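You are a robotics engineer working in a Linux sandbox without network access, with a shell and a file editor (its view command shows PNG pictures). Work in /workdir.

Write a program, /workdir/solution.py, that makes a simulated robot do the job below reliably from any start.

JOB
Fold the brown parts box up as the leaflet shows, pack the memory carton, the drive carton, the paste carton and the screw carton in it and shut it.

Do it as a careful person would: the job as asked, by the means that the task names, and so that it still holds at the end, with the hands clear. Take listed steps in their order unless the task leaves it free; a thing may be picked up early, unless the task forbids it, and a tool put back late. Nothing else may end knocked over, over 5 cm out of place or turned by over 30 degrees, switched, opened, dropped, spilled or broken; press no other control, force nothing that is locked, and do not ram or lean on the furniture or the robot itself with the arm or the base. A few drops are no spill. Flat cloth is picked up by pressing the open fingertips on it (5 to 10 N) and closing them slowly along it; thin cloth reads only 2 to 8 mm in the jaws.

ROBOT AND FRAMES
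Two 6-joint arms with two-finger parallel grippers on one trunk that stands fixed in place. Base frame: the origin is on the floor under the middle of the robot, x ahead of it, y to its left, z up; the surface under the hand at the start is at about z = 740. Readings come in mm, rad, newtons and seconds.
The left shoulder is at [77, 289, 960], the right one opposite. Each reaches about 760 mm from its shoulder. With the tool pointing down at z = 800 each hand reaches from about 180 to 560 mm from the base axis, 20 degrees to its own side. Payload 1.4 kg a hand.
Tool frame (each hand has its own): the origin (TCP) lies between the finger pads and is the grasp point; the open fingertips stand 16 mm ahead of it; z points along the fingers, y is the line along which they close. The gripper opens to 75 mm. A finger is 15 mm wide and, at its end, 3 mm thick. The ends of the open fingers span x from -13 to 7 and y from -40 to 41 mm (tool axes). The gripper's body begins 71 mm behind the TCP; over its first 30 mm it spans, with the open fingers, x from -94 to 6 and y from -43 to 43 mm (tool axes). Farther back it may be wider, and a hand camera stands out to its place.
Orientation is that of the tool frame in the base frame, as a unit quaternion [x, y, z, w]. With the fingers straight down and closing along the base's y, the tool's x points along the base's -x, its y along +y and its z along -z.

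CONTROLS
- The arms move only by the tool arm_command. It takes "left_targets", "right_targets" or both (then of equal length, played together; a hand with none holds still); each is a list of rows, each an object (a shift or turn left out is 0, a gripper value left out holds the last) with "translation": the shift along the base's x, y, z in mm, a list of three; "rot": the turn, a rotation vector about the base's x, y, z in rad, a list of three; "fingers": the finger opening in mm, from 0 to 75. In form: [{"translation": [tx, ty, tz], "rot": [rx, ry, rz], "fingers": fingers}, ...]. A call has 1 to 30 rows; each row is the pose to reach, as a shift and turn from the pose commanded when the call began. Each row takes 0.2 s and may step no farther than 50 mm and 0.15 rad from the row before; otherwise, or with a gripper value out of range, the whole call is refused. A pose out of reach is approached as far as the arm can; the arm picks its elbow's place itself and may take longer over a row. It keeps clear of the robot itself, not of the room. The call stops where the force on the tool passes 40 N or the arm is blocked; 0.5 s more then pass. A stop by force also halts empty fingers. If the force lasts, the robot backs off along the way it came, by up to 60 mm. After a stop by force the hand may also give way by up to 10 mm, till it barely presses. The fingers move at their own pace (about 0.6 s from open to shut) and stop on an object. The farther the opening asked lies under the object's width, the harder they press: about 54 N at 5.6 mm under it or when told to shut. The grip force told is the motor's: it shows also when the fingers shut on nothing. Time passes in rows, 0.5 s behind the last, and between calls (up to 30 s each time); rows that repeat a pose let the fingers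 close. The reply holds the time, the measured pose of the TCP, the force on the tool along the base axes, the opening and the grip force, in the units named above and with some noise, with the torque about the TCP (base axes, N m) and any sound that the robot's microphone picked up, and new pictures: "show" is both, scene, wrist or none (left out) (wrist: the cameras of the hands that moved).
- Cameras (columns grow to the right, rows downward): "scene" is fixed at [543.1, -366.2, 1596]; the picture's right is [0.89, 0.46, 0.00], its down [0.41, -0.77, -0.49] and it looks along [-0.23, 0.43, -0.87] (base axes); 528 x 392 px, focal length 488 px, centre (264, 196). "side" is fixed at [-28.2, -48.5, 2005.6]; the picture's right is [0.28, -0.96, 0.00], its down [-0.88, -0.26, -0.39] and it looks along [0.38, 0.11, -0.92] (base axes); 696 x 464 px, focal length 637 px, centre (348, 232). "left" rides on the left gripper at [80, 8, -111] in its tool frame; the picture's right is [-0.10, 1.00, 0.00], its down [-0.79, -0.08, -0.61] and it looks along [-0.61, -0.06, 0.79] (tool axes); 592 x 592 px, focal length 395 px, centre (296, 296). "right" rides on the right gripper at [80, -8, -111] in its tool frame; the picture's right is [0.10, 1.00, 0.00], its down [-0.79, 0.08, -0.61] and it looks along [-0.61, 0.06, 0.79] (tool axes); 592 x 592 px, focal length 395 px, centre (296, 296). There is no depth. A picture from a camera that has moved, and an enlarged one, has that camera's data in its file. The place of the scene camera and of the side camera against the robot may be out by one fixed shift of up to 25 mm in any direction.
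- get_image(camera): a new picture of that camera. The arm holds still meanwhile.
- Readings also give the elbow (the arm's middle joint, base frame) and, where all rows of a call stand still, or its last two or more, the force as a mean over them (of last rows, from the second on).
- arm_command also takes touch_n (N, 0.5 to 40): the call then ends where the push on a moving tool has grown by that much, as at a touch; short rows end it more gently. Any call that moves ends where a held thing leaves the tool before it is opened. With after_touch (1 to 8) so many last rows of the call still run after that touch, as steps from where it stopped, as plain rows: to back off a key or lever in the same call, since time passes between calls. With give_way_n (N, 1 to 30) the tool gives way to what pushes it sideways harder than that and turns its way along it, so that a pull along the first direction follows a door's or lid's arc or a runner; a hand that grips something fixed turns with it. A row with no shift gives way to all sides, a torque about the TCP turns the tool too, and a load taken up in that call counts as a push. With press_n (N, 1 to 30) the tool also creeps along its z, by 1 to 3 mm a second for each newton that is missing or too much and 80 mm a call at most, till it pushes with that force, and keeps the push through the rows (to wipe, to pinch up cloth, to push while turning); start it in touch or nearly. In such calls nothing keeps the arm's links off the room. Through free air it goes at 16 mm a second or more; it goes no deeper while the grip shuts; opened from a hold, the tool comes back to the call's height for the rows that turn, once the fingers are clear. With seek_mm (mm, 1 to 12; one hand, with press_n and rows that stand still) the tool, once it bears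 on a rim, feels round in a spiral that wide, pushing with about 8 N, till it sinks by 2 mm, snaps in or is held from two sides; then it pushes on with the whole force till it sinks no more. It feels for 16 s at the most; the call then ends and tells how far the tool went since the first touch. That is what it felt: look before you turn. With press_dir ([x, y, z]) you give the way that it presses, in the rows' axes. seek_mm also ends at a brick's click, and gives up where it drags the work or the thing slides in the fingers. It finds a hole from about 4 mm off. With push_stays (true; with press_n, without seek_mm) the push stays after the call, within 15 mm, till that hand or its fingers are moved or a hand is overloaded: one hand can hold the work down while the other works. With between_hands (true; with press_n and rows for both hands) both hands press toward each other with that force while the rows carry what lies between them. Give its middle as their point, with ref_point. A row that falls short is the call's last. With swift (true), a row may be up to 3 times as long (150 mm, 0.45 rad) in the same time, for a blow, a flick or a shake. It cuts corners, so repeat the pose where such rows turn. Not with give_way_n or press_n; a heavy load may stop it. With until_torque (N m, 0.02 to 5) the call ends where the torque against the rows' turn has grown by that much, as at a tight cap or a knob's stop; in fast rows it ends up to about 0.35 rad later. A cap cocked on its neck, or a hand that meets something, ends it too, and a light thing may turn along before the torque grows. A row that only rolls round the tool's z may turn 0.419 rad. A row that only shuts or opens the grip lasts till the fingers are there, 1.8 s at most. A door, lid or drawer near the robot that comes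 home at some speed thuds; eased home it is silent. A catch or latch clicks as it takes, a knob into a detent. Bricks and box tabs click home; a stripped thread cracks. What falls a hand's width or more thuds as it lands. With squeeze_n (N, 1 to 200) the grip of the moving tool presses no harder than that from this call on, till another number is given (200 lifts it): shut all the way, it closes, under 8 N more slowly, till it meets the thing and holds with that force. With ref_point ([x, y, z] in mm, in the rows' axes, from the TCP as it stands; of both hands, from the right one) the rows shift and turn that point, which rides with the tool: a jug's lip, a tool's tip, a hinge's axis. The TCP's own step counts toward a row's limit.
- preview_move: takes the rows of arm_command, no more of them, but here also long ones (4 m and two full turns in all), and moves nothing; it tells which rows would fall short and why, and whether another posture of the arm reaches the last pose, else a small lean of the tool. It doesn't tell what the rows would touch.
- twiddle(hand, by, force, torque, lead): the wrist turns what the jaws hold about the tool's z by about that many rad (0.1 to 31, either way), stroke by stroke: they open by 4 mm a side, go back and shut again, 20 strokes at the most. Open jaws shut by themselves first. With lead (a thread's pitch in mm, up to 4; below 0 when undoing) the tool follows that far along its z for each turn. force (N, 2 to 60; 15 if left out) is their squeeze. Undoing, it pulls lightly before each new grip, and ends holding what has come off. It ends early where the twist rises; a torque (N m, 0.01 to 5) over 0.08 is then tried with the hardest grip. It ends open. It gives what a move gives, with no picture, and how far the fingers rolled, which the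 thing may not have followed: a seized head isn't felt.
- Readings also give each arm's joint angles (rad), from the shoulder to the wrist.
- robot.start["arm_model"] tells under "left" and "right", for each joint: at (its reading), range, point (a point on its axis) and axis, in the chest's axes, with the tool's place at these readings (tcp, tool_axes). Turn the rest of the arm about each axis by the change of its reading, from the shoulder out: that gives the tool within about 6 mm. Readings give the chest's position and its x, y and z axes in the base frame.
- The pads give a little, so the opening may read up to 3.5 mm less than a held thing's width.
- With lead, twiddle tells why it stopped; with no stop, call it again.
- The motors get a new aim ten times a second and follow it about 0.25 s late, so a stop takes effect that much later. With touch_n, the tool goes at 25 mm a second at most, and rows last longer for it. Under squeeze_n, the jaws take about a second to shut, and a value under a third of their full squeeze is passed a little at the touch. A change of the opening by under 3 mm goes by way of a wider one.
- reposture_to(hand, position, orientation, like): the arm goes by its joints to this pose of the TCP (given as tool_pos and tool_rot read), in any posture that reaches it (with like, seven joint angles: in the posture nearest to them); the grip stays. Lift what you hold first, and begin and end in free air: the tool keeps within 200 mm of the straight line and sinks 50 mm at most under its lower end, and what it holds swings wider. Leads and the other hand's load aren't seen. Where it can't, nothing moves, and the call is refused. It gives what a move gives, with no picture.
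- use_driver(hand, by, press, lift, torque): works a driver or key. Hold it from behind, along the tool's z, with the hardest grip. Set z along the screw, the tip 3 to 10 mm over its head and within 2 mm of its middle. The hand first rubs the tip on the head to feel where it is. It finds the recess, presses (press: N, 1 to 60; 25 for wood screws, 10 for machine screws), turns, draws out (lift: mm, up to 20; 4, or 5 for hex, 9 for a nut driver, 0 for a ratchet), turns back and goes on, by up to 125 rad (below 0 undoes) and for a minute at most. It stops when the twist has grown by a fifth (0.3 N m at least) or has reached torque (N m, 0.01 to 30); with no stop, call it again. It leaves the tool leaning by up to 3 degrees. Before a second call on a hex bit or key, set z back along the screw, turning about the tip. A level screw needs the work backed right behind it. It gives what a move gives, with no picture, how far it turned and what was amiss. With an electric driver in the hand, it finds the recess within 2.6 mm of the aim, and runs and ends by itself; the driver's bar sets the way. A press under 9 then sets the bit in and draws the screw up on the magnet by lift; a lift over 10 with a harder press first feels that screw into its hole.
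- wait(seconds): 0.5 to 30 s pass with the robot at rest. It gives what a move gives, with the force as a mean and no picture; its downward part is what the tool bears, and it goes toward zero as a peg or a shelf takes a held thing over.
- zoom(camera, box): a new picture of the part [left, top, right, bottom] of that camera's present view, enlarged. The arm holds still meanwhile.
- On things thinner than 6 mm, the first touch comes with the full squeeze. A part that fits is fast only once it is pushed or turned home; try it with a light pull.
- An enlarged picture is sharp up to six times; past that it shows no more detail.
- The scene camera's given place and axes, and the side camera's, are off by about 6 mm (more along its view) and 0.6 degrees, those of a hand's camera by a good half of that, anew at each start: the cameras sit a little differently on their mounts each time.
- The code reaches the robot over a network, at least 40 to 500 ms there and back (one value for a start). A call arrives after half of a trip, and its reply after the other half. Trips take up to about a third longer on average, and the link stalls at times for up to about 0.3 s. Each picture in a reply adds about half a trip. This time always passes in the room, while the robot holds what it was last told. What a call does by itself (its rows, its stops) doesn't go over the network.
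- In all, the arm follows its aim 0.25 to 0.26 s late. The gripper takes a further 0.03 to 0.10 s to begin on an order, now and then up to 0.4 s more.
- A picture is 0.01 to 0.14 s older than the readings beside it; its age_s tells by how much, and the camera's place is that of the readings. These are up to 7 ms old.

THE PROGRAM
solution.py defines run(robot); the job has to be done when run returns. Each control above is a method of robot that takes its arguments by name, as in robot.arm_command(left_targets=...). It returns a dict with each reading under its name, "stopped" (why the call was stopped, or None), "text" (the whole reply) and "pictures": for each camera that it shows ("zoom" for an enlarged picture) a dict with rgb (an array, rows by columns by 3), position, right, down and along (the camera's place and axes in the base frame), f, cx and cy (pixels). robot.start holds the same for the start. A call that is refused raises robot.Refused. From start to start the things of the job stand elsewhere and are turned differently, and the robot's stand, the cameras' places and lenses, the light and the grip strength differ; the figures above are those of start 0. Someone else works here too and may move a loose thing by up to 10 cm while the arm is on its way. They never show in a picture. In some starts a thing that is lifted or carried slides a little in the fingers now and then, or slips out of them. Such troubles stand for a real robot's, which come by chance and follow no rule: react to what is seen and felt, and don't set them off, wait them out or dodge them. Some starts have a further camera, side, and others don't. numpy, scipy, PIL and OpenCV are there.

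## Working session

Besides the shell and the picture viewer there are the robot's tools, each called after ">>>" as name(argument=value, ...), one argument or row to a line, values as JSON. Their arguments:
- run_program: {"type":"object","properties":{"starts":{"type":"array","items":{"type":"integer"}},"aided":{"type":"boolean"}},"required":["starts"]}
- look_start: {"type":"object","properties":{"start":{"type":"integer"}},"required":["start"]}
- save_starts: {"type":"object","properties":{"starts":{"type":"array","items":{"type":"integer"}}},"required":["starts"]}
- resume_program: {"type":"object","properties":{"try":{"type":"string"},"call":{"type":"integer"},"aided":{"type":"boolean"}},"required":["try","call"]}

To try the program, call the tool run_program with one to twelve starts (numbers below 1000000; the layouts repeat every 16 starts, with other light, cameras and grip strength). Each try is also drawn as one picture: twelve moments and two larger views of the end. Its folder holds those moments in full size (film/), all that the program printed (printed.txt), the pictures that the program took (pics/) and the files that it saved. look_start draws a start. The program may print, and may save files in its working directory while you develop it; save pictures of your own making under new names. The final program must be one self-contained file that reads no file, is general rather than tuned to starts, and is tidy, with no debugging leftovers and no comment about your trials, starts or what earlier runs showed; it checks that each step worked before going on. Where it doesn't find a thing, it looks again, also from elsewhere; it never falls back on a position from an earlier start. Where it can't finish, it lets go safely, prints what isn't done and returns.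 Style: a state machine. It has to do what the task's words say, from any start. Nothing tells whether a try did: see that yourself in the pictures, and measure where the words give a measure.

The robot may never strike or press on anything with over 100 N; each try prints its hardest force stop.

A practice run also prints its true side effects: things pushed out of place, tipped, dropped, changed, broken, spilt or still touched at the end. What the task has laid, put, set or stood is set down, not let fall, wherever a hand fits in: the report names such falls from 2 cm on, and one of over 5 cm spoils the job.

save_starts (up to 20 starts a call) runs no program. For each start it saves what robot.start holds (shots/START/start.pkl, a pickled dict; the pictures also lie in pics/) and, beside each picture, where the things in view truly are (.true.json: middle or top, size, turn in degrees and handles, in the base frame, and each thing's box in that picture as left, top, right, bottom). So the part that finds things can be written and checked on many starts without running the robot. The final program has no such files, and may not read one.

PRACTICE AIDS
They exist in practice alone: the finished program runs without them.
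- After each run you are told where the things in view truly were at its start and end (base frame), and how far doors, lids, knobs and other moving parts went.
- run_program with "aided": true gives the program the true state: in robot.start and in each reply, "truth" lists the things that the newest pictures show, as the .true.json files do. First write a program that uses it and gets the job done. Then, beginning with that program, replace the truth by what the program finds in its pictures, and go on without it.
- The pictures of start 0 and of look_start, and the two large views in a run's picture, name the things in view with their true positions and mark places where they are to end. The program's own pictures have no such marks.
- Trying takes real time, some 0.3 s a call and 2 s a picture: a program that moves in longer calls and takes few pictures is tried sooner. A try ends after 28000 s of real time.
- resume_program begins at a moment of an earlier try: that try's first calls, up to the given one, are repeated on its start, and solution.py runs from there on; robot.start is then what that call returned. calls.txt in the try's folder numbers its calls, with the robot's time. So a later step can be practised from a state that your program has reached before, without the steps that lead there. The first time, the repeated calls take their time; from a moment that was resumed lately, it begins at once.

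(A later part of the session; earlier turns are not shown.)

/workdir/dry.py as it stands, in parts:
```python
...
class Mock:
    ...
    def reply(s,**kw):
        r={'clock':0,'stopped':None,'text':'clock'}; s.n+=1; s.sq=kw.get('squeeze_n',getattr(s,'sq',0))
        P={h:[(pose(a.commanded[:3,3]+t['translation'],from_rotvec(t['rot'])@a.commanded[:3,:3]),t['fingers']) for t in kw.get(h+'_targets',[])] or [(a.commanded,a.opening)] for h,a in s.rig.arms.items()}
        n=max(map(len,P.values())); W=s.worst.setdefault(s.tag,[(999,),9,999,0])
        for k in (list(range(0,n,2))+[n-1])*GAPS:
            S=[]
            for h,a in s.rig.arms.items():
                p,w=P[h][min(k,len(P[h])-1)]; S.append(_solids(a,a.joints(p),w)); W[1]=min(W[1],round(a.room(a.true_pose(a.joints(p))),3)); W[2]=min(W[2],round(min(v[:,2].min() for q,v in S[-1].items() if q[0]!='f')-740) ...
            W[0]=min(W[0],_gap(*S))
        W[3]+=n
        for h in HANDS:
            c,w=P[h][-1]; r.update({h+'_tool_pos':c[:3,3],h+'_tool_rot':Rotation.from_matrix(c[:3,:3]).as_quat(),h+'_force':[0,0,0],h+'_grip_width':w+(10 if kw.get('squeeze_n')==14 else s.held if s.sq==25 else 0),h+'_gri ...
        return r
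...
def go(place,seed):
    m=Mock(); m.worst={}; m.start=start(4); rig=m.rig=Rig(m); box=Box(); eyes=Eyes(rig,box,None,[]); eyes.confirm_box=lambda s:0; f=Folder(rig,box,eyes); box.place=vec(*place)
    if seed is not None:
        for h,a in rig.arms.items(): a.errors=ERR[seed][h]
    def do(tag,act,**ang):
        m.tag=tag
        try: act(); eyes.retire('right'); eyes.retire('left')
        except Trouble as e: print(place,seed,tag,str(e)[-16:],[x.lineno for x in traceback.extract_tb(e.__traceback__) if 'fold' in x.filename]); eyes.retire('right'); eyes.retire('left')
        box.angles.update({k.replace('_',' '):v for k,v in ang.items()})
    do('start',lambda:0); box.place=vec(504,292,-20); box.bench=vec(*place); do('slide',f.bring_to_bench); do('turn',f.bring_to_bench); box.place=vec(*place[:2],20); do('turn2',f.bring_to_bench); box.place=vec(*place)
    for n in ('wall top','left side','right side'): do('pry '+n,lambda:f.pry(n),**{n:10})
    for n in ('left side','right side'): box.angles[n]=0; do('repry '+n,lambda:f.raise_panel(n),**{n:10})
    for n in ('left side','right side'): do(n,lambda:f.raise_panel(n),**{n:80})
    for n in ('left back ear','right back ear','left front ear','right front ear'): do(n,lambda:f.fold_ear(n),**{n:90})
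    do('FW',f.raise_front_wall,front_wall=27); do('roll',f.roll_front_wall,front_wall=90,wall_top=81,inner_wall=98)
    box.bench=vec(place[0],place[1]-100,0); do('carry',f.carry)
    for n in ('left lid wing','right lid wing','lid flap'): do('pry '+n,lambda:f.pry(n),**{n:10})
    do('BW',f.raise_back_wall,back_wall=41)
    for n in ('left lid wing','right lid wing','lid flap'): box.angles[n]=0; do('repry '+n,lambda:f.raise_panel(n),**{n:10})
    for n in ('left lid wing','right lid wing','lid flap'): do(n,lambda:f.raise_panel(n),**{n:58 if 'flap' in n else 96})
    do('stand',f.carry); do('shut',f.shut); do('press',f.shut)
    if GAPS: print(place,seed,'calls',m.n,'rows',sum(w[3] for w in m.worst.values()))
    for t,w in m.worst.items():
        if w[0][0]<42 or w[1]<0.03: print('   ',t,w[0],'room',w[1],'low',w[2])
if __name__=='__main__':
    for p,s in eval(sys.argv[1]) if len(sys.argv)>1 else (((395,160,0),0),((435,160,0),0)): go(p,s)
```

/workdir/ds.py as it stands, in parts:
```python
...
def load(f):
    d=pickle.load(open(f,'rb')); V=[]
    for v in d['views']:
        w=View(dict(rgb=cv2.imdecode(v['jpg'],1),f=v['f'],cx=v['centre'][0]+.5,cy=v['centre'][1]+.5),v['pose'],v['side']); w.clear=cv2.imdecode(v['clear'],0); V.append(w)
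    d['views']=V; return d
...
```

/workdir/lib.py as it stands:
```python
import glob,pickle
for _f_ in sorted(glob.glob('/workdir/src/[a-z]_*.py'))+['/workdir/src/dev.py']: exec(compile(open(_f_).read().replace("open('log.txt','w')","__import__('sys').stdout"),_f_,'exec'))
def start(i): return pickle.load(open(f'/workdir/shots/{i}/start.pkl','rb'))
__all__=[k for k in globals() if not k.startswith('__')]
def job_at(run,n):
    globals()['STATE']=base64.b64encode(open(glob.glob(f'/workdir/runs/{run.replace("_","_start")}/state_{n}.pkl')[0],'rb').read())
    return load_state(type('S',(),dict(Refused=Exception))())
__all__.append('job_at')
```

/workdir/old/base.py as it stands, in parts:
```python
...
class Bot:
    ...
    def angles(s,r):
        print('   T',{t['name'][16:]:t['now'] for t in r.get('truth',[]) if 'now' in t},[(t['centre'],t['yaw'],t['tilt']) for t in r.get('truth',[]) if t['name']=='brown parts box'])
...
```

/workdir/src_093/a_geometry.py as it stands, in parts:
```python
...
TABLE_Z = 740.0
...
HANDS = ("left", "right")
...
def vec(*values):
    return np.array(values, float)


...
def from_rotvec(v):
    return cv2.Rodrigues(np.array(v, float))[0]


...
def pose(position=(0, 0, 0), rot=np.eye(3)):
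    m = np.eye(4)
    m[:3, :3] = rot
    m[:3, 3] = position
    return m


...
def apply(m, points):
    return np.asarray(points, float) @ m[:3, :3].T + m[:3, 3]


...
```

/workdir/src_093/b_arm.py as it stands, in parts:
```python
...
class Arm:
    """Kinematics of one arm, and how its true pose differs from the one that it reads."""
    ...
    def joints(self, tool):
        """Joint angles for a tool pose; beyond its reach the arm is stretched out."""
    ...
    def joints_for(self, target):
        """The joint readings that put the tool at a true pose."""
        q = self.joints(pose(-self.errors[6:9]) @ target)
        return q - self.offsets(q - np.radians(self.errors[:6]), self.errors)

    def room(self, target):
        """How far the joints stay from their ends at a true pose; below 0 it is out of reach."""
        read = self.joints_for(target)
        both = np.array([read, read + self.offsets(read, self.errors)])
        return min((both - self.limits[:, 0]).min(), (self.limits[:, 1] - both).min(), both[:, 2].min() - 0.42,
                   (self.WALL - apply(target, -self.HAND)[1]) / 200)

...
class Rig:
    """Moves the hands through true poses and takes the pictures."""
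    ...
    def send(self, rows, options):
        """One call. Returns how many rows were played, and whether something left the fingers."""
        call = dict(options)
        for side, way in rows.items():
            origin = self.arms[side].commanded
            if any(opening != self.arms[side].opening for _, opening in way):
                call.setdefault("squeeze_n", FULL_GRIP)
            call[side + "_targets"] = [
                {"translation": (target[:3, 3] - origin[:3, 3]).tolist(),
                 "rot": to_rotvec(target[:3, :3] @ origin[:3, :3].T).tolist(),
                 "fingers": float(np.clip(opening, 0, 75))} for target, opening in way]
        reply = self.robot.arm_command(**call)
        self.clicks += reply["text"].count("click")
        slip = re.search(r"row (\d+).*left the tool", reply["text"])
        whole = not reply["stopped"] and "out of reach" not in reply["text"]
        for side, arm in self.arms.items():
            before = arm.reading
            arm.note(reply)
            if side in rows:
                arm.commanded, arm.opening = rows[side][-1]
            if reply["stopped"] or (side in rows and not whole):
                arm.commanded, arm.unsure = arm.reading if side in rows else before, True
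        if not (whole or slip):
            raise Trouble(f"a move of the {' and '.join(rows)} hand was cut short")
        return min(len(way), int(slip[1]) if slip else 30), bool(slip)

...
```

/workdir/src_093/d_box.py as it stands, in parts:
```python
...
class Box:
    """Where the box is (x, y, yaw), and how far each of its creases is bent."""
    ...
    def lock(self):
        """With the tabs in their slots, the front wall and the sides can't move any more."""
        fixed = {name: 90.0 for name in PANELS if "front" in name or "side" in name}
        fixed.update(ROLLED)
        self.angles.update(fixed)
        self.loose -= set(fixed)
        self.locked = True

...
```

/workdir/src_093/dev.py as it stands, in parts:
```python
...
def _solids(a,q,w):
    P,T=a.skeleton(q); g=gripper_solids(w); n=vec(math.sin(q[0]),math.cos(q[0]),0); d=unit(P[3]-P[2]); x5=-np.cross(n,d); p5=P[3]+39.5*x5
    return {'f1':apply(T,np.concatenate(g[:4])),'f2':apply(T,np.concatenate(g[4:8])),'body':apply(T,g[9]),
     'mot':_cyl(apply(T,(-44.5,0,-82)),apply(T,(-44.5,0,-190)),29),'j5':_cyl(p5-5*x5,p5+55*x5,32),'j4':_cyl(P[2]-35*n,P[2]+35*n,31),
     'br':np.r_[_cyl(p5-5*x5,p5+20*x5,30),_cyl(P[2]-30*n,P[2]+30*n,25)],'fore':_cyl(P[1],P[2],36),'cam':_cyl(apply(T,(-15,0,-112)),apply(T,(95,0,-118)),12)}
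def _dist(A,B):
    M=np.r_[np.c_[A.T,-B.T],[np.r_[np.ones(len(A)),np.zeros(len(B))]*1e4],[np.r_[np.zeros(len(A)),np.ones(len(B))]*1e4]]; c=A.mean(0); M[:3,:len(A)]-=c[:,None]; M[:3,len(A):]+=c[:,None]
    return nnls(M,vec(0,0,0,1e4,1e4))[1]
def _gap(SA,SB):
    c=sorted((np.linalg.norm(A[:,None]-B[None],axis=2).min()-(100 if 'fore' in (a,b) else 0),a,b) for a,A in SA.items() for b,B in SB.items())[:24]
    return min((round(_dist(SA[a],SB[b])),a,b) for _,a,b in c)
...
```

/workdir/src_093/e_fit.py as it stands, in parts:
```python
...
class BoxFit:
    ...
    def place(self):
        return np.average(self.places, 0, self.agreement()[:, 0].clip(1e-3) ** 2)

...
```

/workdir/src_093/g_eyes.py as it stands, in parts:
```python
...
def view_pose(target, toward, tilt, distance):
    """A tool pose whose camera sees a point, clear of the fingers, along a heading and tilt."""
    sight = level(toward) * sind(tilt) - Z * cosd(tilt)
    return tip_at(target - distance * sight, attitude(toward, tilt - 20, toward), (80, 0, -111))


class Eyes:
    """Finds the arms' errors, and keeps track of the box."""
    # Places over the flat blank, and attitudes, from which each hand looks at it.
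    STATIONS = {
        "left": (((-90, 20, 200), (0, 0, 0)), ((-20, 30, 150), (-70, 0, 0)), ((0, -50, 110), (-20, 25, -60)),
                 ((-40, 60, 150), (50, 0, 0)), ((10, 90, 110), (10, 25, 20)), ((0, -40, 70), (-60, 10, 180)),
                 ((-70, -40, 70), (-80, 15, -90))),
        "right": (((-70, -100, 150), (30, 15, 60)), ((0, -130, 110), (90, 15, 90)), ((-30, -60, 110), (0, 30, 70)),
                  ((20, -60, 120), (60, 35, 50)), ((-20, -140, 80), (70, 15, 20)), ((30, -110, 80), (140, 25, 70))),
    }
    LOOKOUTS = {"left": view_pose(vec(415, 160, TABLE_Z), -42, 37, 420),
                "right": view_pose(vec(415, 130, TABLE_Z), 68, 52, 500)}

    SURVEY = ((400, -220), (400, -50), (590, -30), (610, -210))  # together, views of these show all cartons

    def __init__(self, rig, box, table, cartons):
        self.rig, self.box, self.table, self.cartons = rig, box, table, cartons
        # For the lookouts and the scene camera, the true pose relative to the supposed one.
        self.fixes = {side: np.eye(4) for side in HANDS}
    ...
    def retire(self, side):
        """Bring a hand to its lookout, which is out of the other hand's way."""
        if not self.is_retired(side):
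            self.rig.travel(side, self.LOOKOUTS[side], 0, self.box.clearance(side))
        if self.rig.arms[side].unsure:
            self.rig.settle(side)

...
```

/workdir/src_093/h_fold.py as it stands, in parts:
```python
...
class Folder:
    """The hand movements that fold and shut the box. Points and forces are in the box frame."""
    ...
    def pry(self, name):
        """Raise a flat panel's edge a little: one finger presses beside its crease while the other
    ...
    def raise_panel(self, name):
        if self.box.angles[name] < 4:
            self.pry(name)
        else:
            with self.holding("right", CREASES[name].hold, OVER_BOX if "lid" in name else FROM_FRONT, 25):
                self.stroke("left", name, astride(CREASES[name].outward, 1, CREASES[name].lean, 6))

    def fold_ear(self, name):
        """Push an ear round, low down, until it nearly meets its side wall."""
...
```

View /workdir/pics/m.png

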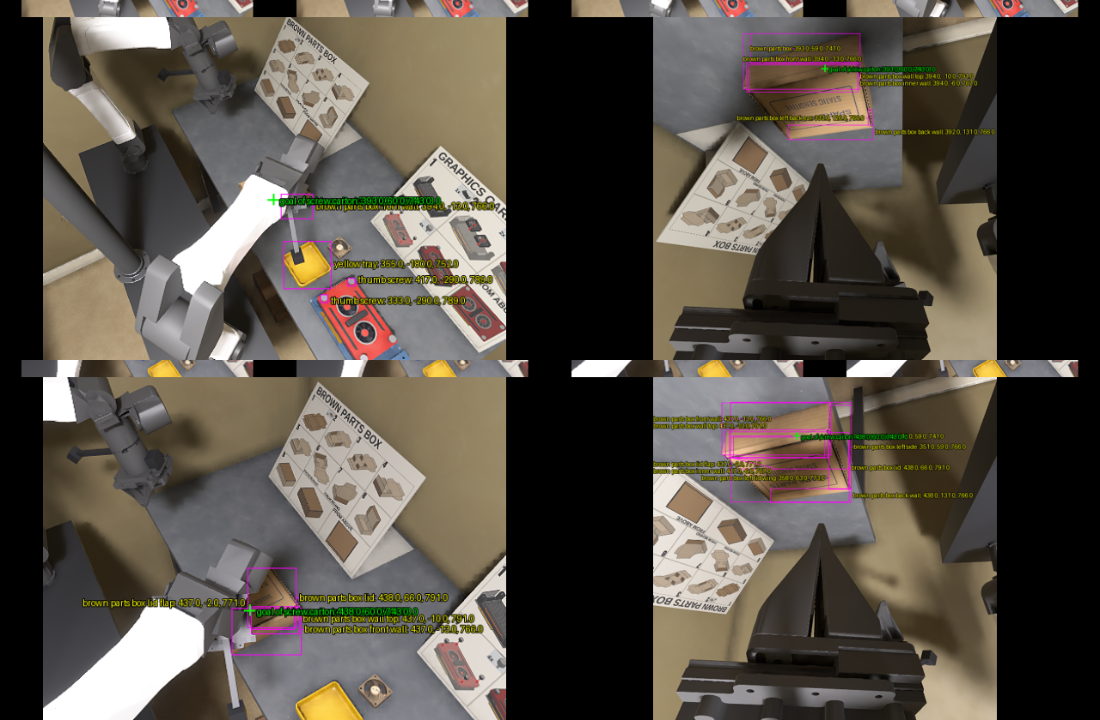

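```bash
cd /workdir && cat > gaps.py <<'P'
"""min arm gaps per folding step (new order) over recorded error sets"""
import os; os.environ['GAPS']='1'
from dry import *
import dry
from multiprocessing import Pool
E=pickle.load(open('errors2.pkl','rb'))
class M2(Mock):
    def reply(s,**kw):
        fr=[x for x in traceback.extract_stack() if 'h_fold' in x.filename or 'g_eyes' in x.filename]
        s.tag=s.step+':'+'/'.join(x.name for x in fr[-2:])+':'+''.join(h[0] for h in HANDS if h+'_targets' in kw)
        return Mock.reply(s,**kw)
    arm_command=zoom=wait=get_image=reply
def go(key,off=(0,8,0)):
    e=E[key]; place=vec(e['bench'][0],150,0)+off
    m=M2(); m.held=0; m.worst={}; m.start=start(4); rig=m.rig=Rig(m); box=Box(); eyes=Eyes(rig,box,None,[]); eyes.confirm_box=lambda s:0; f=Folder(rig,box,eyes); box.place=vec(*place); box.bench=vec(*place)
    for h,a in rig.arms.items(): a.errors=e[h]
    def do(tag,act,**ang):
        m.step=tag
        try: act(); eyes.retire('right'); eyes.retire('left')
        except Trouble as x: print(key,tag,str(x)[-40:],[y.lineno for y in traceback.extract_tb(x.__traceback__) if 'fold' in y.filename]); eyes.retire('right'); eyes.retire('left')
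        box.angles.update({k.replace('_',' '):v for k,v in ang.items()})
    do('start',lambda:0); box.place=vec(*place[:2],-20); do('turn',f.bring_to_bench); box.place=vec(*place[:2],20); do('turn2',f.bring_to_bench); box.place=vec(*place)
    for n in ('wall top','left side','right side'): do('pry '+n,lambda:f.pry(n),**{n:10})
    for n in ('left side','right side'): do(n,lambda:f.raise_panel(n),**{n:80})
    for n in ('left back ear','right back ear','left front ear','right front ear'): do(n,lambda:f.fold_ear(n),**{n:90})
    do('FW',f.raise_front_wall,front_wall=27); do('roll',f.roll_front_wall,front_wall=90,wall_top=81,inner_wall=98); box.lock()
    box.bench=vec(place[0],place[1]-100,0); do('carry',f.carry)
    for n in ('left lid wing','right lid wing','lid flap'): do('pry '+n,lambda:f.pry(n),**{n:10})
    do('BW',f.raise_back_wall,back_wall=45,tipped=1)
    for n in ('right lid wing','left lid wing','lid flap'): do(n,lambda:f.raise_panel(n),**{n:58 if 'flap' in n else 96})
    do('stand',f.carry,back_wall=38,lid=3); do('shut',f.shut); do('press',f.shut)
    return key,{t:w[0] for t,w in m.worst.items()}
if __name__=='__main__':
    keys=[k for k in E if len(sys.argv)<2 or any(a in str(k) for a in sys.argv[1:])]
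    with Pool(min(len(keys),os.cpu_count())) as p: R=dict(p.map(go,keys))
    pickle.dump(R,open('gaps.pkl','wb'))
    for t in next(iter(R.values())):
        v=sorted((r[t],k) for k,r in R.items() if t in r)
        if v[0][0][0]<45 and not t.endswith(':'): print(f'{t:48s}',*[f'{g[0]}{g[1]}-{g[2]}@{str(k)[-3:]}' for g,k in v[:3]],'med',v[len(v)//2][0][0])
P
nproc; python3 - <<'P'
import os; os.environ['GAPS']='1'
from dry import *
E=pickle.load(open('errors2.pkl','rb')); print(list(E)[:3], list(E)[-3:])
m=Mock(); m.start=start(4); rig=Rig(m)
P={'left':([309.4,261.6,994.5],[0.337,0.93,-0.054,0.137]),'right':([352.2,217.8,885.6],[0.043,0.94,0.295,0.166])}
import lib
S=[lib._solids(rig.arms[h],rig.arms[h].joints(pose(p,Rotation.from_quat(q).as_matrix())),0) for h,(p,q) in P.items()]
print(sorted((round(lib._dist(A,B)),a,b) for a,A in S[0].items() for b,B in S[1].items())[:6])
for k in E:
    if '169' in str(k): print(E[k])
P
```

```text
2
[122, 124, 126] [165, 167, 182]
[(1, 'body', 'j5'), (1, 'f1', 'j5'), (9, 'f2', 'j5'), (18, 'body', 'br'), (22, 'f1', 'br'), (31, 'mot', 'j5')]
{'left': array([-0.1, -0.9,  0.7, -0.3, -0.2, -1.9,  0.5, -6.1, -2.3,  2.4,  1.7,  0.8,  0.5,  0.2,  0.2,  0.2,  0.2,  0.2]), 'right': array([ 0.4,  0.4,  0.7,  3.9,  0.7,  2.3, 19.1, -2.9,  0.1,  1.9,  0.9, -6.4, -0.3,  0. ,  0.1,  0.1,  0.5,  0.1]), 'bench': np.float64(397.0)}
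```

```bash
cd /workdir && time python3 gaps.py 169 154
```

```text
multiprocessing.pool.RemoteTraceback: 
"""
Traceback (most recent call last):
  File "/workdir/gaps.py", line 14, in go
    e=E[key]; place=vec(e['bench'][0],150,0)+off
                        ~~~~~~~~~~^^^
IndexError: invalid index to scalar variable.
"""

The above exception was the direct cause of the following exception:

Traceback (most recent call last):
  File "/workdir/gaps.py", line 35, in <module>
    with Pool(min(len(keys),os.cpu_count())) as p: R=dict(p.map(go,keys))
                                                          ~~~~~^^^^^^^^^
IndexError: invalid index to scalar variable.

real	0m0.570s
user	0m0.728s
sys	0m0.045s
```

```bash
cd /workdir && sed -i "s/e\['bench'\]\[0\]/e['bench']/" gaps.py && cat lib.py | head -20 && time python3 gaps.py 169 154
```

```text
import glob,pickle
for _f_ in sorted(glob.glob('/workdir/src/[a-z]_*.py'))+['/workdir/src/dev.py']: exec(compile(open(_f_).read().replace("open('log.txt','w')","__import__('sys').stdout"),_f_,'exec'))
def start(i): return pickle.load(open(f'/workdir/shots/{i}/start.pkl','rb'))
__all__=[k for k in globals() if not k.startswith('__')]
def job_at(run,n):
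    globals()['STATE']=base64.b64encode(open(glob.glob(f'/workdir/runs/{run.replace("_","_start")}/state_{n}.pkl')[0],'rb').read())
    return load_state(type('S',(),dict(Refused=Exception))())
__all__.append('job_at')
FW:raise_front_wall/travel:r                     35f1-f2@169 37f1-f2@154 med 37
roll:roll_front_wall:r                           21f1-f2@169 23f1-f2@154 med 23
roll:roll_front_wall/drive_tabs:r                35body-body@169 35f1-body@154 med 35
roll:holding/retire:r                            41f1-f2@169 44body-body@154 med 44
carry:approach/travel:r                          28f1-j5@169 37f1-j5@154 med 37
carry:carry/approach:r                           38f1-j5@169 47f1-j5@154 med 47
BW:raise_back_wall/stroke:r                      25j4-f2@169 28j4-f2@154 med 28
right lid wing:approach/travel:r                 12f1-body@169 17f1-body@154 med 17
right lid wing:holding/approach:r                5body-j5@169 11body-j5@154 med 11
right lid wing:raise_panel/holding:r             42f1-j5@169 50f1-j5@154 med 50
right lid wing:raise_panel/stroke:l              25f1-j5@154 27f1-j5@169 med 27
right lid wing:retire:r                          0f1-j5@169 5f1-j5@154 med 5
left lid wing:approach/travel:r                  17f1-body@169 24f1-body@154 med 24
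left lid wing:holding/approach:r                 23f1-j5@169 29f1-j5@154 med 29
left lid wing:raise_panel/stroke:l               41cam-j5@169 45cam-j5@154 med 45
left lid wing:retire:r                           17f1-body@169 24f1-body@154 med 24
lid flap:approach/travel:r                       8f1-body@169 16f1-body@154 med 16
lid flap:holding/approach:r                      12f1-j5@169 17f1-j5@154 med 17
lid flap:raise_panel/stroke:l                    39body-j5@154 41body-j5@169 med 41
lid flap:retire:r                                8f1-body@169 15f2-j5@154 med 15
shut:shut/tuck_flap:lr                           33f1-f2@154 33f1-f2@169 med 33
shut:shut/press_lid:r                            29f1-body@169 30f1-body@154 med 30
shut:shut/press_lid:l                            29f1-body@169 30f1-body@154 med 30
shut:shut/retire:r                               37f1-f2@154 37f1-f2@169 med 37
real	0m8.654s
user	0m16.355s
sys	0m0.114s
```

```bash
cd /workdir && cat > lookopt.py <<'P'
from gaps import *
import gaps,lib,dry
dry.GAPS=0
rec={}
orig=M2.reply
def reply(s,**kw):
    a=s.rig.arms
    if 'right_targets' in kw and 'left_targets' not in kw and np.abs(a['left'].aim-Eyes.LOOKOUTS['left']).max()<3:
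        r=a['right']
        for t in kw['right_targets']:
            p=pose(r.commanded[:3,3]+t['translation'],from_rotvec(t['rot'])@r.commanded[:3,:3])
            if p[1,3]>90: cur.append((s.step,lib._solids(r,r.joints(p),t['fingers'])))
    return orig(s,**kw)
M2.reply=M2.arm_command=M2.wait=reply
low=sorted(E,key=lambda k:E[k]['bench']-E[k]['right'][6]+E[k]['left'][6])[:4]; keys=list(dict.fromkeys([169]+low)); print(keys,[E[k]['bench'] for k in keys])
m=Mock(); m.start=start(4); rig=Rig(m); L=rig.arms['left']
def solids(k,T): L.errors=E[k]['left']; return lib._solids(L,L.joints_for(T),0)
for k in keys:
    cur=[]; go(k); S=solids(k,Eyes.LOOKOUTS['left']); g=[lib._gap(S,c[1])[0] for c in cur]
    rec[k]=[c for c,x in zip(cur,g) if x<30][::2]; print(k,len(cur),len(rec[k]),min(g))
def ev(T):
    g=min((lib._gap(solids(k,T),c[1]),k,c[0]) for k in keys for c in rec[k]); room=9
    for k in E: L.errors=E[k]['left']; room=min(room,L.room(T))
    return g,round(room,2),'cam',apply(T,(80,0,-111)).round(),'tcp',T[:3,3].round(),'wrist',apply(T,-Arm.HAND).round()
for a in ((-42,37,420),(-42,37,450),(-42,37,470),(-42,34,450),(-42,40,450),(-50,37,420),(-50,37,450),(-35,37,450),(-42,32,440)):
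    print(a,*ev(view_pose(vec(415,160,TABLE_Z),*a)))
P
time python3 lookopt.py
```

```text
[169, 132, 164, 153, 129] [np.float64(397.0), np.float64(397.0), np.float64(397.0), np.float64(393.0), np.float64(393.0)]
169 242 19 0
132 200 7 18
164 210 8 17
153 242 19 0
129 208 13 7
(-42, 37, 420) ((0, 'f1', 'j5'), 153, 'right lid wing') 0.3 cam [ 227.  329. 1075.] tcp [308. 256. 993.] wrist [ 303.  261. 1165.]
(-42, 37, 450) ((16, 'f1', 'j5'), 153, 'right lid wing') 0.19 cam [ 214.  341. 1099.] tcp [ 295.  268. 1017.] wrist [ 290.  273. 1189.]
(-42, 37, 470) ((26, 'f1', 'j5'), 153, 'right lid wing') 0.12 cam [ 205.  349. 1115.] tcp [ 286.  276. 1033.] wrist [ 281.  281. 1204.]
(-42, 34, 450) ((0, 'body', 'j5'), 153, 'right lid wing') 0.13 cam [ 228.  328. 1113.] tcp [ 306.  258. 1025.] wrist [ 307.  257. 1197.]
(-42, 40, 450) ((35, 'f1', 'j5'), 153, 'right lid wing') 0.25 cam [ 200.  354. 1085.] tcp [ 284.  278. 1008.] wrist [ 273.  288. 1179.]
(-50, 37, 420) ((1, 'f1', 'j5'), 153, 'right lid wing') 0.27 cam [ 253.  354. 1075.] tcp [323. 270. 993.] wrist [ 318.  275. 1165.]
(-50, 37, 450) ((20, 'body', 'j5'), 153, 'right lid wing') 0.16 cam [ 241.  367. 1099.] tcp [ 311.  284. 1017.] wrist [ 307.  289. 1189.]
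(-35, 37, 450) ((12, 'f1', 'j5'), 153, 'right lid wing') 0.22 cam [ 193.  315. 1099.] tcp [ 282.  253. 1017.] wrist [ 277.  257. 1189.]
(-42, 32, 440) ((0, 'body', 'br'), 129, 'right lid wing') 0.13 cam [ 242.  316. 1113.] tcp [ 317.  248. 1021.] wrist [ 323.  243. 1193.]
real	0m13.461s
user	0m13.541s
sys	0m0.112s
```

```bash
cd /workdir && cat src/d_box.py | sed -n 1,200p; grep -n "def attitude" -A12 src/a_geometry.py; grep -n "def still_holds" -A16 src/e_fit.py
```

```text
# ---------------------------------------------------------------- the box

CARD = 3.0  # thickness of the board


def mirrored(half):
    return half + [(-u, v) for u, v in reversed(half)]


def die_cut():
    """The panels as name: (parent, point on the crease, axis that folds it up, outline).

    The box frame has its origin under the middle of the floor, x toward the right side and
    y toward the lid.
    """
    panels = {
        "floor": (None, None, None, mirrored([(86.7, -71.5), (86.7, 71.5)])),
        "front wall": ("floor", (0, -71.5), -X, mirrored([(86.2, -120.5), (86.2, -71.5)])),
        "wall top": ("front wall", (0, -120.5), -X, mirrored([(82.5, -127.5), (82.5, -120.5)])),
        "inner wall": ("wall top", (0, -127.5), -X, mirrored(
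            [(29, -172.7), (31, -175.8), (63, -175.8), (65, -172.7), (80.5, -172.7), (82.5, -127.5)])),
        "back wall": ("floor", (0, 71.5), X, mirrored([(86.4, 71.5), (86.4, 121)])),
        "lid": ("back wall", (0, 121), X, mirrored([(81.5, 121), (81.5, 253)])),
        "lid flap": ("lid", (0, 253), X, mirrored([(76.5, 253), (65.5, 294)])),
    }
    for side, s in (("left", -1), ("right", 1)):
        ear = [(89.5, 68), (134, 68), (134, 104.5), (123.5, 125), (89.5, 125)]
        wing = [(81.5, 128), (92, 131), (101, 138.5), (113, 153), (122.5, 173), (122.5, 231), (81.5, 246)]
        for name, parent, crease, axis, outline in (
                ("side", "floor", (86.7, 0), -s * Y, [(86.7, -68), (135.5, -68), (135.5, 68), (86.7, 68)]),
                ("front ear", side + " side", (0, -68), -X, [(u, -v) for u, v in reversed(ear)]),
                ("back ear", side + " side", (0, 68), X, ear),
                ("lid wing", "lid", (81.5, 0), -s * Y, wing)):
            panels[f"{side} {name}"] = (parent, (s * crease[0], crease[1]), axis,
                                        [(s * u, v) for u, v in outline[::s]])
    return panels


PANELS = die_cut()
ROLLED = {"front wall": 90.0, "wall top": 81.0, "inner wall": 98.0}
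SHUT = {"back wall": 88.0, "lid": 92.0, "lid flap": 87.0}
SLOTS = [[(a, -62), (b, -62), (b, -66.5), (a, -66.5)] for a, b in ((29, 65.5), (-65.5, -29))]


def borne_by(name):
    """A panel and all those that hang on it."""
    return [name] + [other for child, panel in PANELS.items() if panel[0] == name for other in borne_by(child)]


def cut_edges(spacing=4.0):
    """Points along the blank's cut edges, and the outward normal at each."""
    points, normals = [], []
    for name, (_, _, _, outline) in PANELS.items():
        creases = [(vec(*at), axis[:2]) for other, (parent, at, axis, _) in PANELS.items()
                   if parent and name in (other, parent)]
        for ring in [outline] + (SLOTS if name == "floor" else []):
            for a, b in zip(np.array(ring, float), np.roll(np.array(ring, float), -1, 0)):
                length, along = np.linalg.norm(b - a), unit(b - a)
                out = vec(along[1], -along[0])
                if length < 8 or any(abs(out @ axis) + abs((a - at) @ out) < 0.01 for at, axis in creases):
                    continue
                for distance in np.linspace(3, length - 3, max(2, int(length / spacing))):
                    points.append((*(a + distance * along), 0))
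                    normals.append((*out, 0))
    return np.array(points), np.array(normals)


EDGE_POINTS, EDGE_NORMALS = cut_edges()


def panel_poses(angles):
    """For each panel, the pose that takes its points on the flat blank into the box frame.

    Where "tipped" is 1, the box lies on its back wall instead of its floor.
    """
    tilt = angles.get("tipped", 0) * angles.get("back wall", 0.0)
    poses = {"floor": about((*PANELS["back wall"][1], CARD / 2), turn(-X, tilt))}
    for name, (parent, crease, axis, _) in PANELS.items():
        if parent:
            fold = from_rotvec(axis * np.radians(angles.get(name, 0.0)))
            poses[name] = poses[parent] @ about((*crease, CARD / 2), fold)
    return poses


def panel_map():
    """A picture of the flat blank, at two cells to the mm, that holds each panel's number."""
    picture = np.full((1024, 600), -1, np.int8)
    for number, (_, _, _, outline) in enumerate(PANELS.values()):
        cv2.fillPoly(picture, [np.round(2 * np.array(outline) + (300, 400)).astype(np.int32)], number)
    return picture


PANEL_MAP = panel_map()


def panel_at(points):
    """The numbers of the panels under points of the flat blank, or -1."""
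    return PANEL_MAP[np.clip(2 * points[..., 1] + 400.5, 0, 1023).astype(int),
                     np.clip(2 * points[..., 0] + 300.5, 0, 599).astype(int)]


def on_panel(name, points):
    return panel_at(points) == list(PANELS).index(name)


class Box:
    """Where the box is (x, y, yaw), and how far each of its creases is bent."""

    def __init__(self):
        self.place = None
        self.bench = None  # where it has to be for the present work
        self.angles = {name: 0.0 for name in [*PANELS, "tipped"] if name != "floor"}
        self.loose = set()  # the panels that may have moved since they lay flat
        self.locked = False

    @property
    def pose(self):
        return on_table(*self.place)

    @property
    def tipped(self):
        return bool(self.angles["tipped"])

    @property
    def curl(self):
        """How far the inner wall is turned against the front wall."""
        return self.angles["wall top"] + self.angles["inner wall"]

    @property
    def gape(self):
        """How far the lid is from lying level on the box."""
        return 180 - self.angles["back wall"] - self.angles["lid"]

    def lock(self):
        """With the tabs in their slots, the front wall and the sides can't move any more."""
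        fixed = {name: 90.0 for name in PANELS if "front" in name or "side" in name}
        fixed.update(ROLLED)
        self.angles.update(fixed)
        self.loose -= set(fixed)
        self.locked = True

    def corners(self):
        """For each panel, the corners of its outline in the box frame."""
        return {name: apply(panel, [(u, v, CARD / 2) for u, v in PANELS[name][3]])
                for name, panel in panel_poses(self.angles).items()}

    def cloud(self):
        """Points all over the panels, in the box frame."""
        flat = block(np.arange(-135, 136, 3), np.arange(-174, 295, 3), (CARD / 2,))
        return np.concatenate([apply(panel, flat[on_panel(name, flat)])
                               for name, panel in panel_poses(self.angles).items()])

    def has(self, place):
        """Whether a place on the table is on the box's floor."""
        return bool(on_panel("floor", apply(inverse(self.pose), (*place[:2], TABLE_Z))))

    def is_at_bench(self, slack=1.0):
        return bool((np.abs(self.place - self.bench) < slack * vec(6, 9, 3)).all())

    def clearance(self, side):
        """The height at which a hand passes over the box. The right one stays in front of the lid."""
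        return max(75.0, *(corners[:, 2].max() + 24 for name, corners in self.corners().items()
                           if side == "left" or "lid" not in name))


def match_blank(view, centre, reach, yaws, cell=4.0):
    """Where the flat blank's outline fits a picture best: (score, x, y, yaw)."""
    half = int(330 / cell)
    span = np.arange(-half - int(reach / cell), half + int(reach / cell) + 1) * cell
    brown, seen = view.from_above(view.brown, centre[0] + span, centre[1] + span, TABLE_Z + CARD)
    brown = cv2.GaussianBlur(np.clip(brown, -0.1, 0.3), (0, 0), 1.5)
    seen = cv2.erode(seen.astype(np.uint8), np.ones((5, 5), np.uint8))
    slope = np.dstack([cv2.Sobel(brown, cv2.CV_32F, 1, 0), cv2.Sobel(brown, cv2.CV_32F, 0, 1)])
    slope *= seen[..., None]
    best = (-np.inf,)
    for yaw in yaws:
        shape = np.zeros((2 * half + 1,) * 2, np.float32)
        for _, _, _, outline in PANELS.values():
            corners = np.array(outline) @ turn(Z, yaw)[:2, :2].T / cell + half
            cv2.fillPoly(shape, [np.round(corners).astype(np.int32)], 1.0)
        pattern = np.dstack([cv2.Sobel(shape, cv2.CV_32F, 1, 0), cv2.Sobel(shape, cv2.CV_32F, 0, 1)])
        _, score, _, (column, row) = cv2.minMaxLoc(cv2.matchTemplate(slope, pattern, cv2.TM_CCORR))
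        best = max(best, (score, centre[0] + span[column + half], centre[1] + span[row + half], yaw))
    return best


def sight_blank(view, guess, searches=(24, 16, 12, 8, 6, 4, 4)):
    """Fit the flat blank's edges. Returns its pose in the camera's frame, the weight matrix of
    that pose (for a nudge of the camera) and how many edge points agree with it."""
    seen = inverse(view.pose) @ guess
    for search in searches:
        points = EDGE_POINTS.copy()
        points[((inverse(seen)[:3, 3] - points) * EDGE_NORMALS).sum(1) < 0, 2] = CARD
        local = apply(seen, points)
        pixels, depth = view.project_local(local)
        along = view.project_local(apply(seen, points + np.cross(EDGE_NORMALS, Z)))[0] - pixels
        across = unit(np.c_[along[:, 1], -along[:, 0]])
        steps = np.arange(-search - 1, search + 1.1, 0.5)
        profile = view.sample(view.brown, pixels[:, None] + steps[:, None] * across[:, None])
        drop, steps = profile[:, :-4] - profile[:, 4:], steps[2:-2]
124:def attitude(yaw, lean=0.0, toward=0.0):
125-    """Fingers down, turned by yaw, then leant so that they point toward a heading."""
126-    return turn(vec(sind(toward), -cosd(toward), 0), lean) @ turn(Z, yaw) @ DOWN
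127-
128-
129-def astride(outward, camera, lean=0.0, inward=0.0):
130-    """Fingers that close along the heading outward, with the camera to its left (1) or right (-1).
131-
132-    They point toward the camera's side by lean, and against the heading by inward.
133-    """
134-    return turn(level(outward + 90), inward) @ attitude(outward - 90 * camera, lean, outward + 90 * camera)
135-
136-
161:    def still_holds(self, index, view):
162-        """Whether a later view from the same camera shows the edges that one of the views showed."""
163-        outline, place = self.outlines(self.angles)[index], self.places[index]
164-        before, now = (self.rate(edges, outline, [place])[0] for edges in (self.fine[index], Edges(view, 0.8)))
165-        telling = (before > 0.3) & (now != 0)
166-        return telling.sum() < 20 or now[telling].mean() > 0.55 * before[telling].mean()
167-
168-    def run(self, worked, reach=20, swing=8):
169-        """Fit afresh after some panels were worked on."""
170-        self.unknown = {other for name in worked for other in PANELS
171-                        if (other in borne_by(name)) != (name == "back wall" and self.angles["tipped"])}
172-        self.shift(reach, swing)
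173-        self.settle()
174-        self.unknown = set()
175-        for name in worked:
176-            changes = shapes(name, self.angles)
177-            self.box.loose.update(changes[0])
```

```bash
cd /workdir && sed -i 's/view_pose(vec(415, 160, TABLE_Z), -42, 37, 420)/view_pose(vec(415, 160, TABLE_Z), -42, 40, 445)/' src/g_eyes.py && time python3 gaps.py
```

```text
right front ear:fold_ear:r                       39body-cam@126 40body-cam@158 43body-cam@128 med 50
FW:raise_front_wall/travel:r                     34f1-f2@137 35f1-f2@153 35f1-f2@169 med 40
FW:raise_front_wall:r                            38body-body@128 43body-body@126 43body-body@158 med 54
roll:roll_front_wall:r                           20f1-f2@137 21f1-f2@122 21f1-f2@169 med 29
roll:roll_front_wall/drive_tabs:r                34body-body@137 34f1-body@122 35body-body@153 med 39
roll:holding/retire:r                            41f1-f2@137 41f1-f2@169 42f1-f2@153 med 49
BW:raise_back_wall/stroke:r                      23j4-f2@137 25j4-f2@153 25j4-f2@169 med 38
right lid wing:approach/travel:r                 38f1-body@137 39body-j5@153 39f1-body@169 med 72
right lid wing:holding/approach:r                32f1-j5@153 33f1-j5@137 34f1-j5@138 med 75
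right lid wing:raise_panel/stroke:l              19f1-j5@135 19f1-j5@151 21f1-j5@131 med 26
right lid wing:retire:r                          30f1-j5@153 31f1-j5@137 32f1-j5@169 med 72
left lid wing:raise_panel/stroke:l               40cam-j5@137 41cam-j5@169 42cam-j5@153 med 54
lid flap:approach/travel:r                       41f1-body@137 41f1-body@153 42f1-body@169 med 69
lid flap:holding/approach:r                      40f1-j5@153 41f1-j5@137 42f1-j5@169 med 82
lid flap:raise_panel/stroke:l                    34f1-j5@135 34f1-j5@151 35f1-j5@126 med 39
lid flap:retire:r                                39f1-j5@153 40f2-j5@137 41f2-j5@169 med 69
shut:shut/tuck_flap:lr                           32f1-f2@122 32f1-f2@134 32f1-f2@137 med 35
shut:shut/press_lid:r                            22f1-body@126 22f1-body@128 22f1-body@152 med 31
shut:shut/press_lid:l                            21f1-body@126 22f1-body@128 22f1-body@152 med 31
shut:shut/retire:r                               25f1-body@126 26f1-body@158 27f1-body@128 med 37
real	2m44.289s
user	4m51.870s
sys	0m1.443s
```

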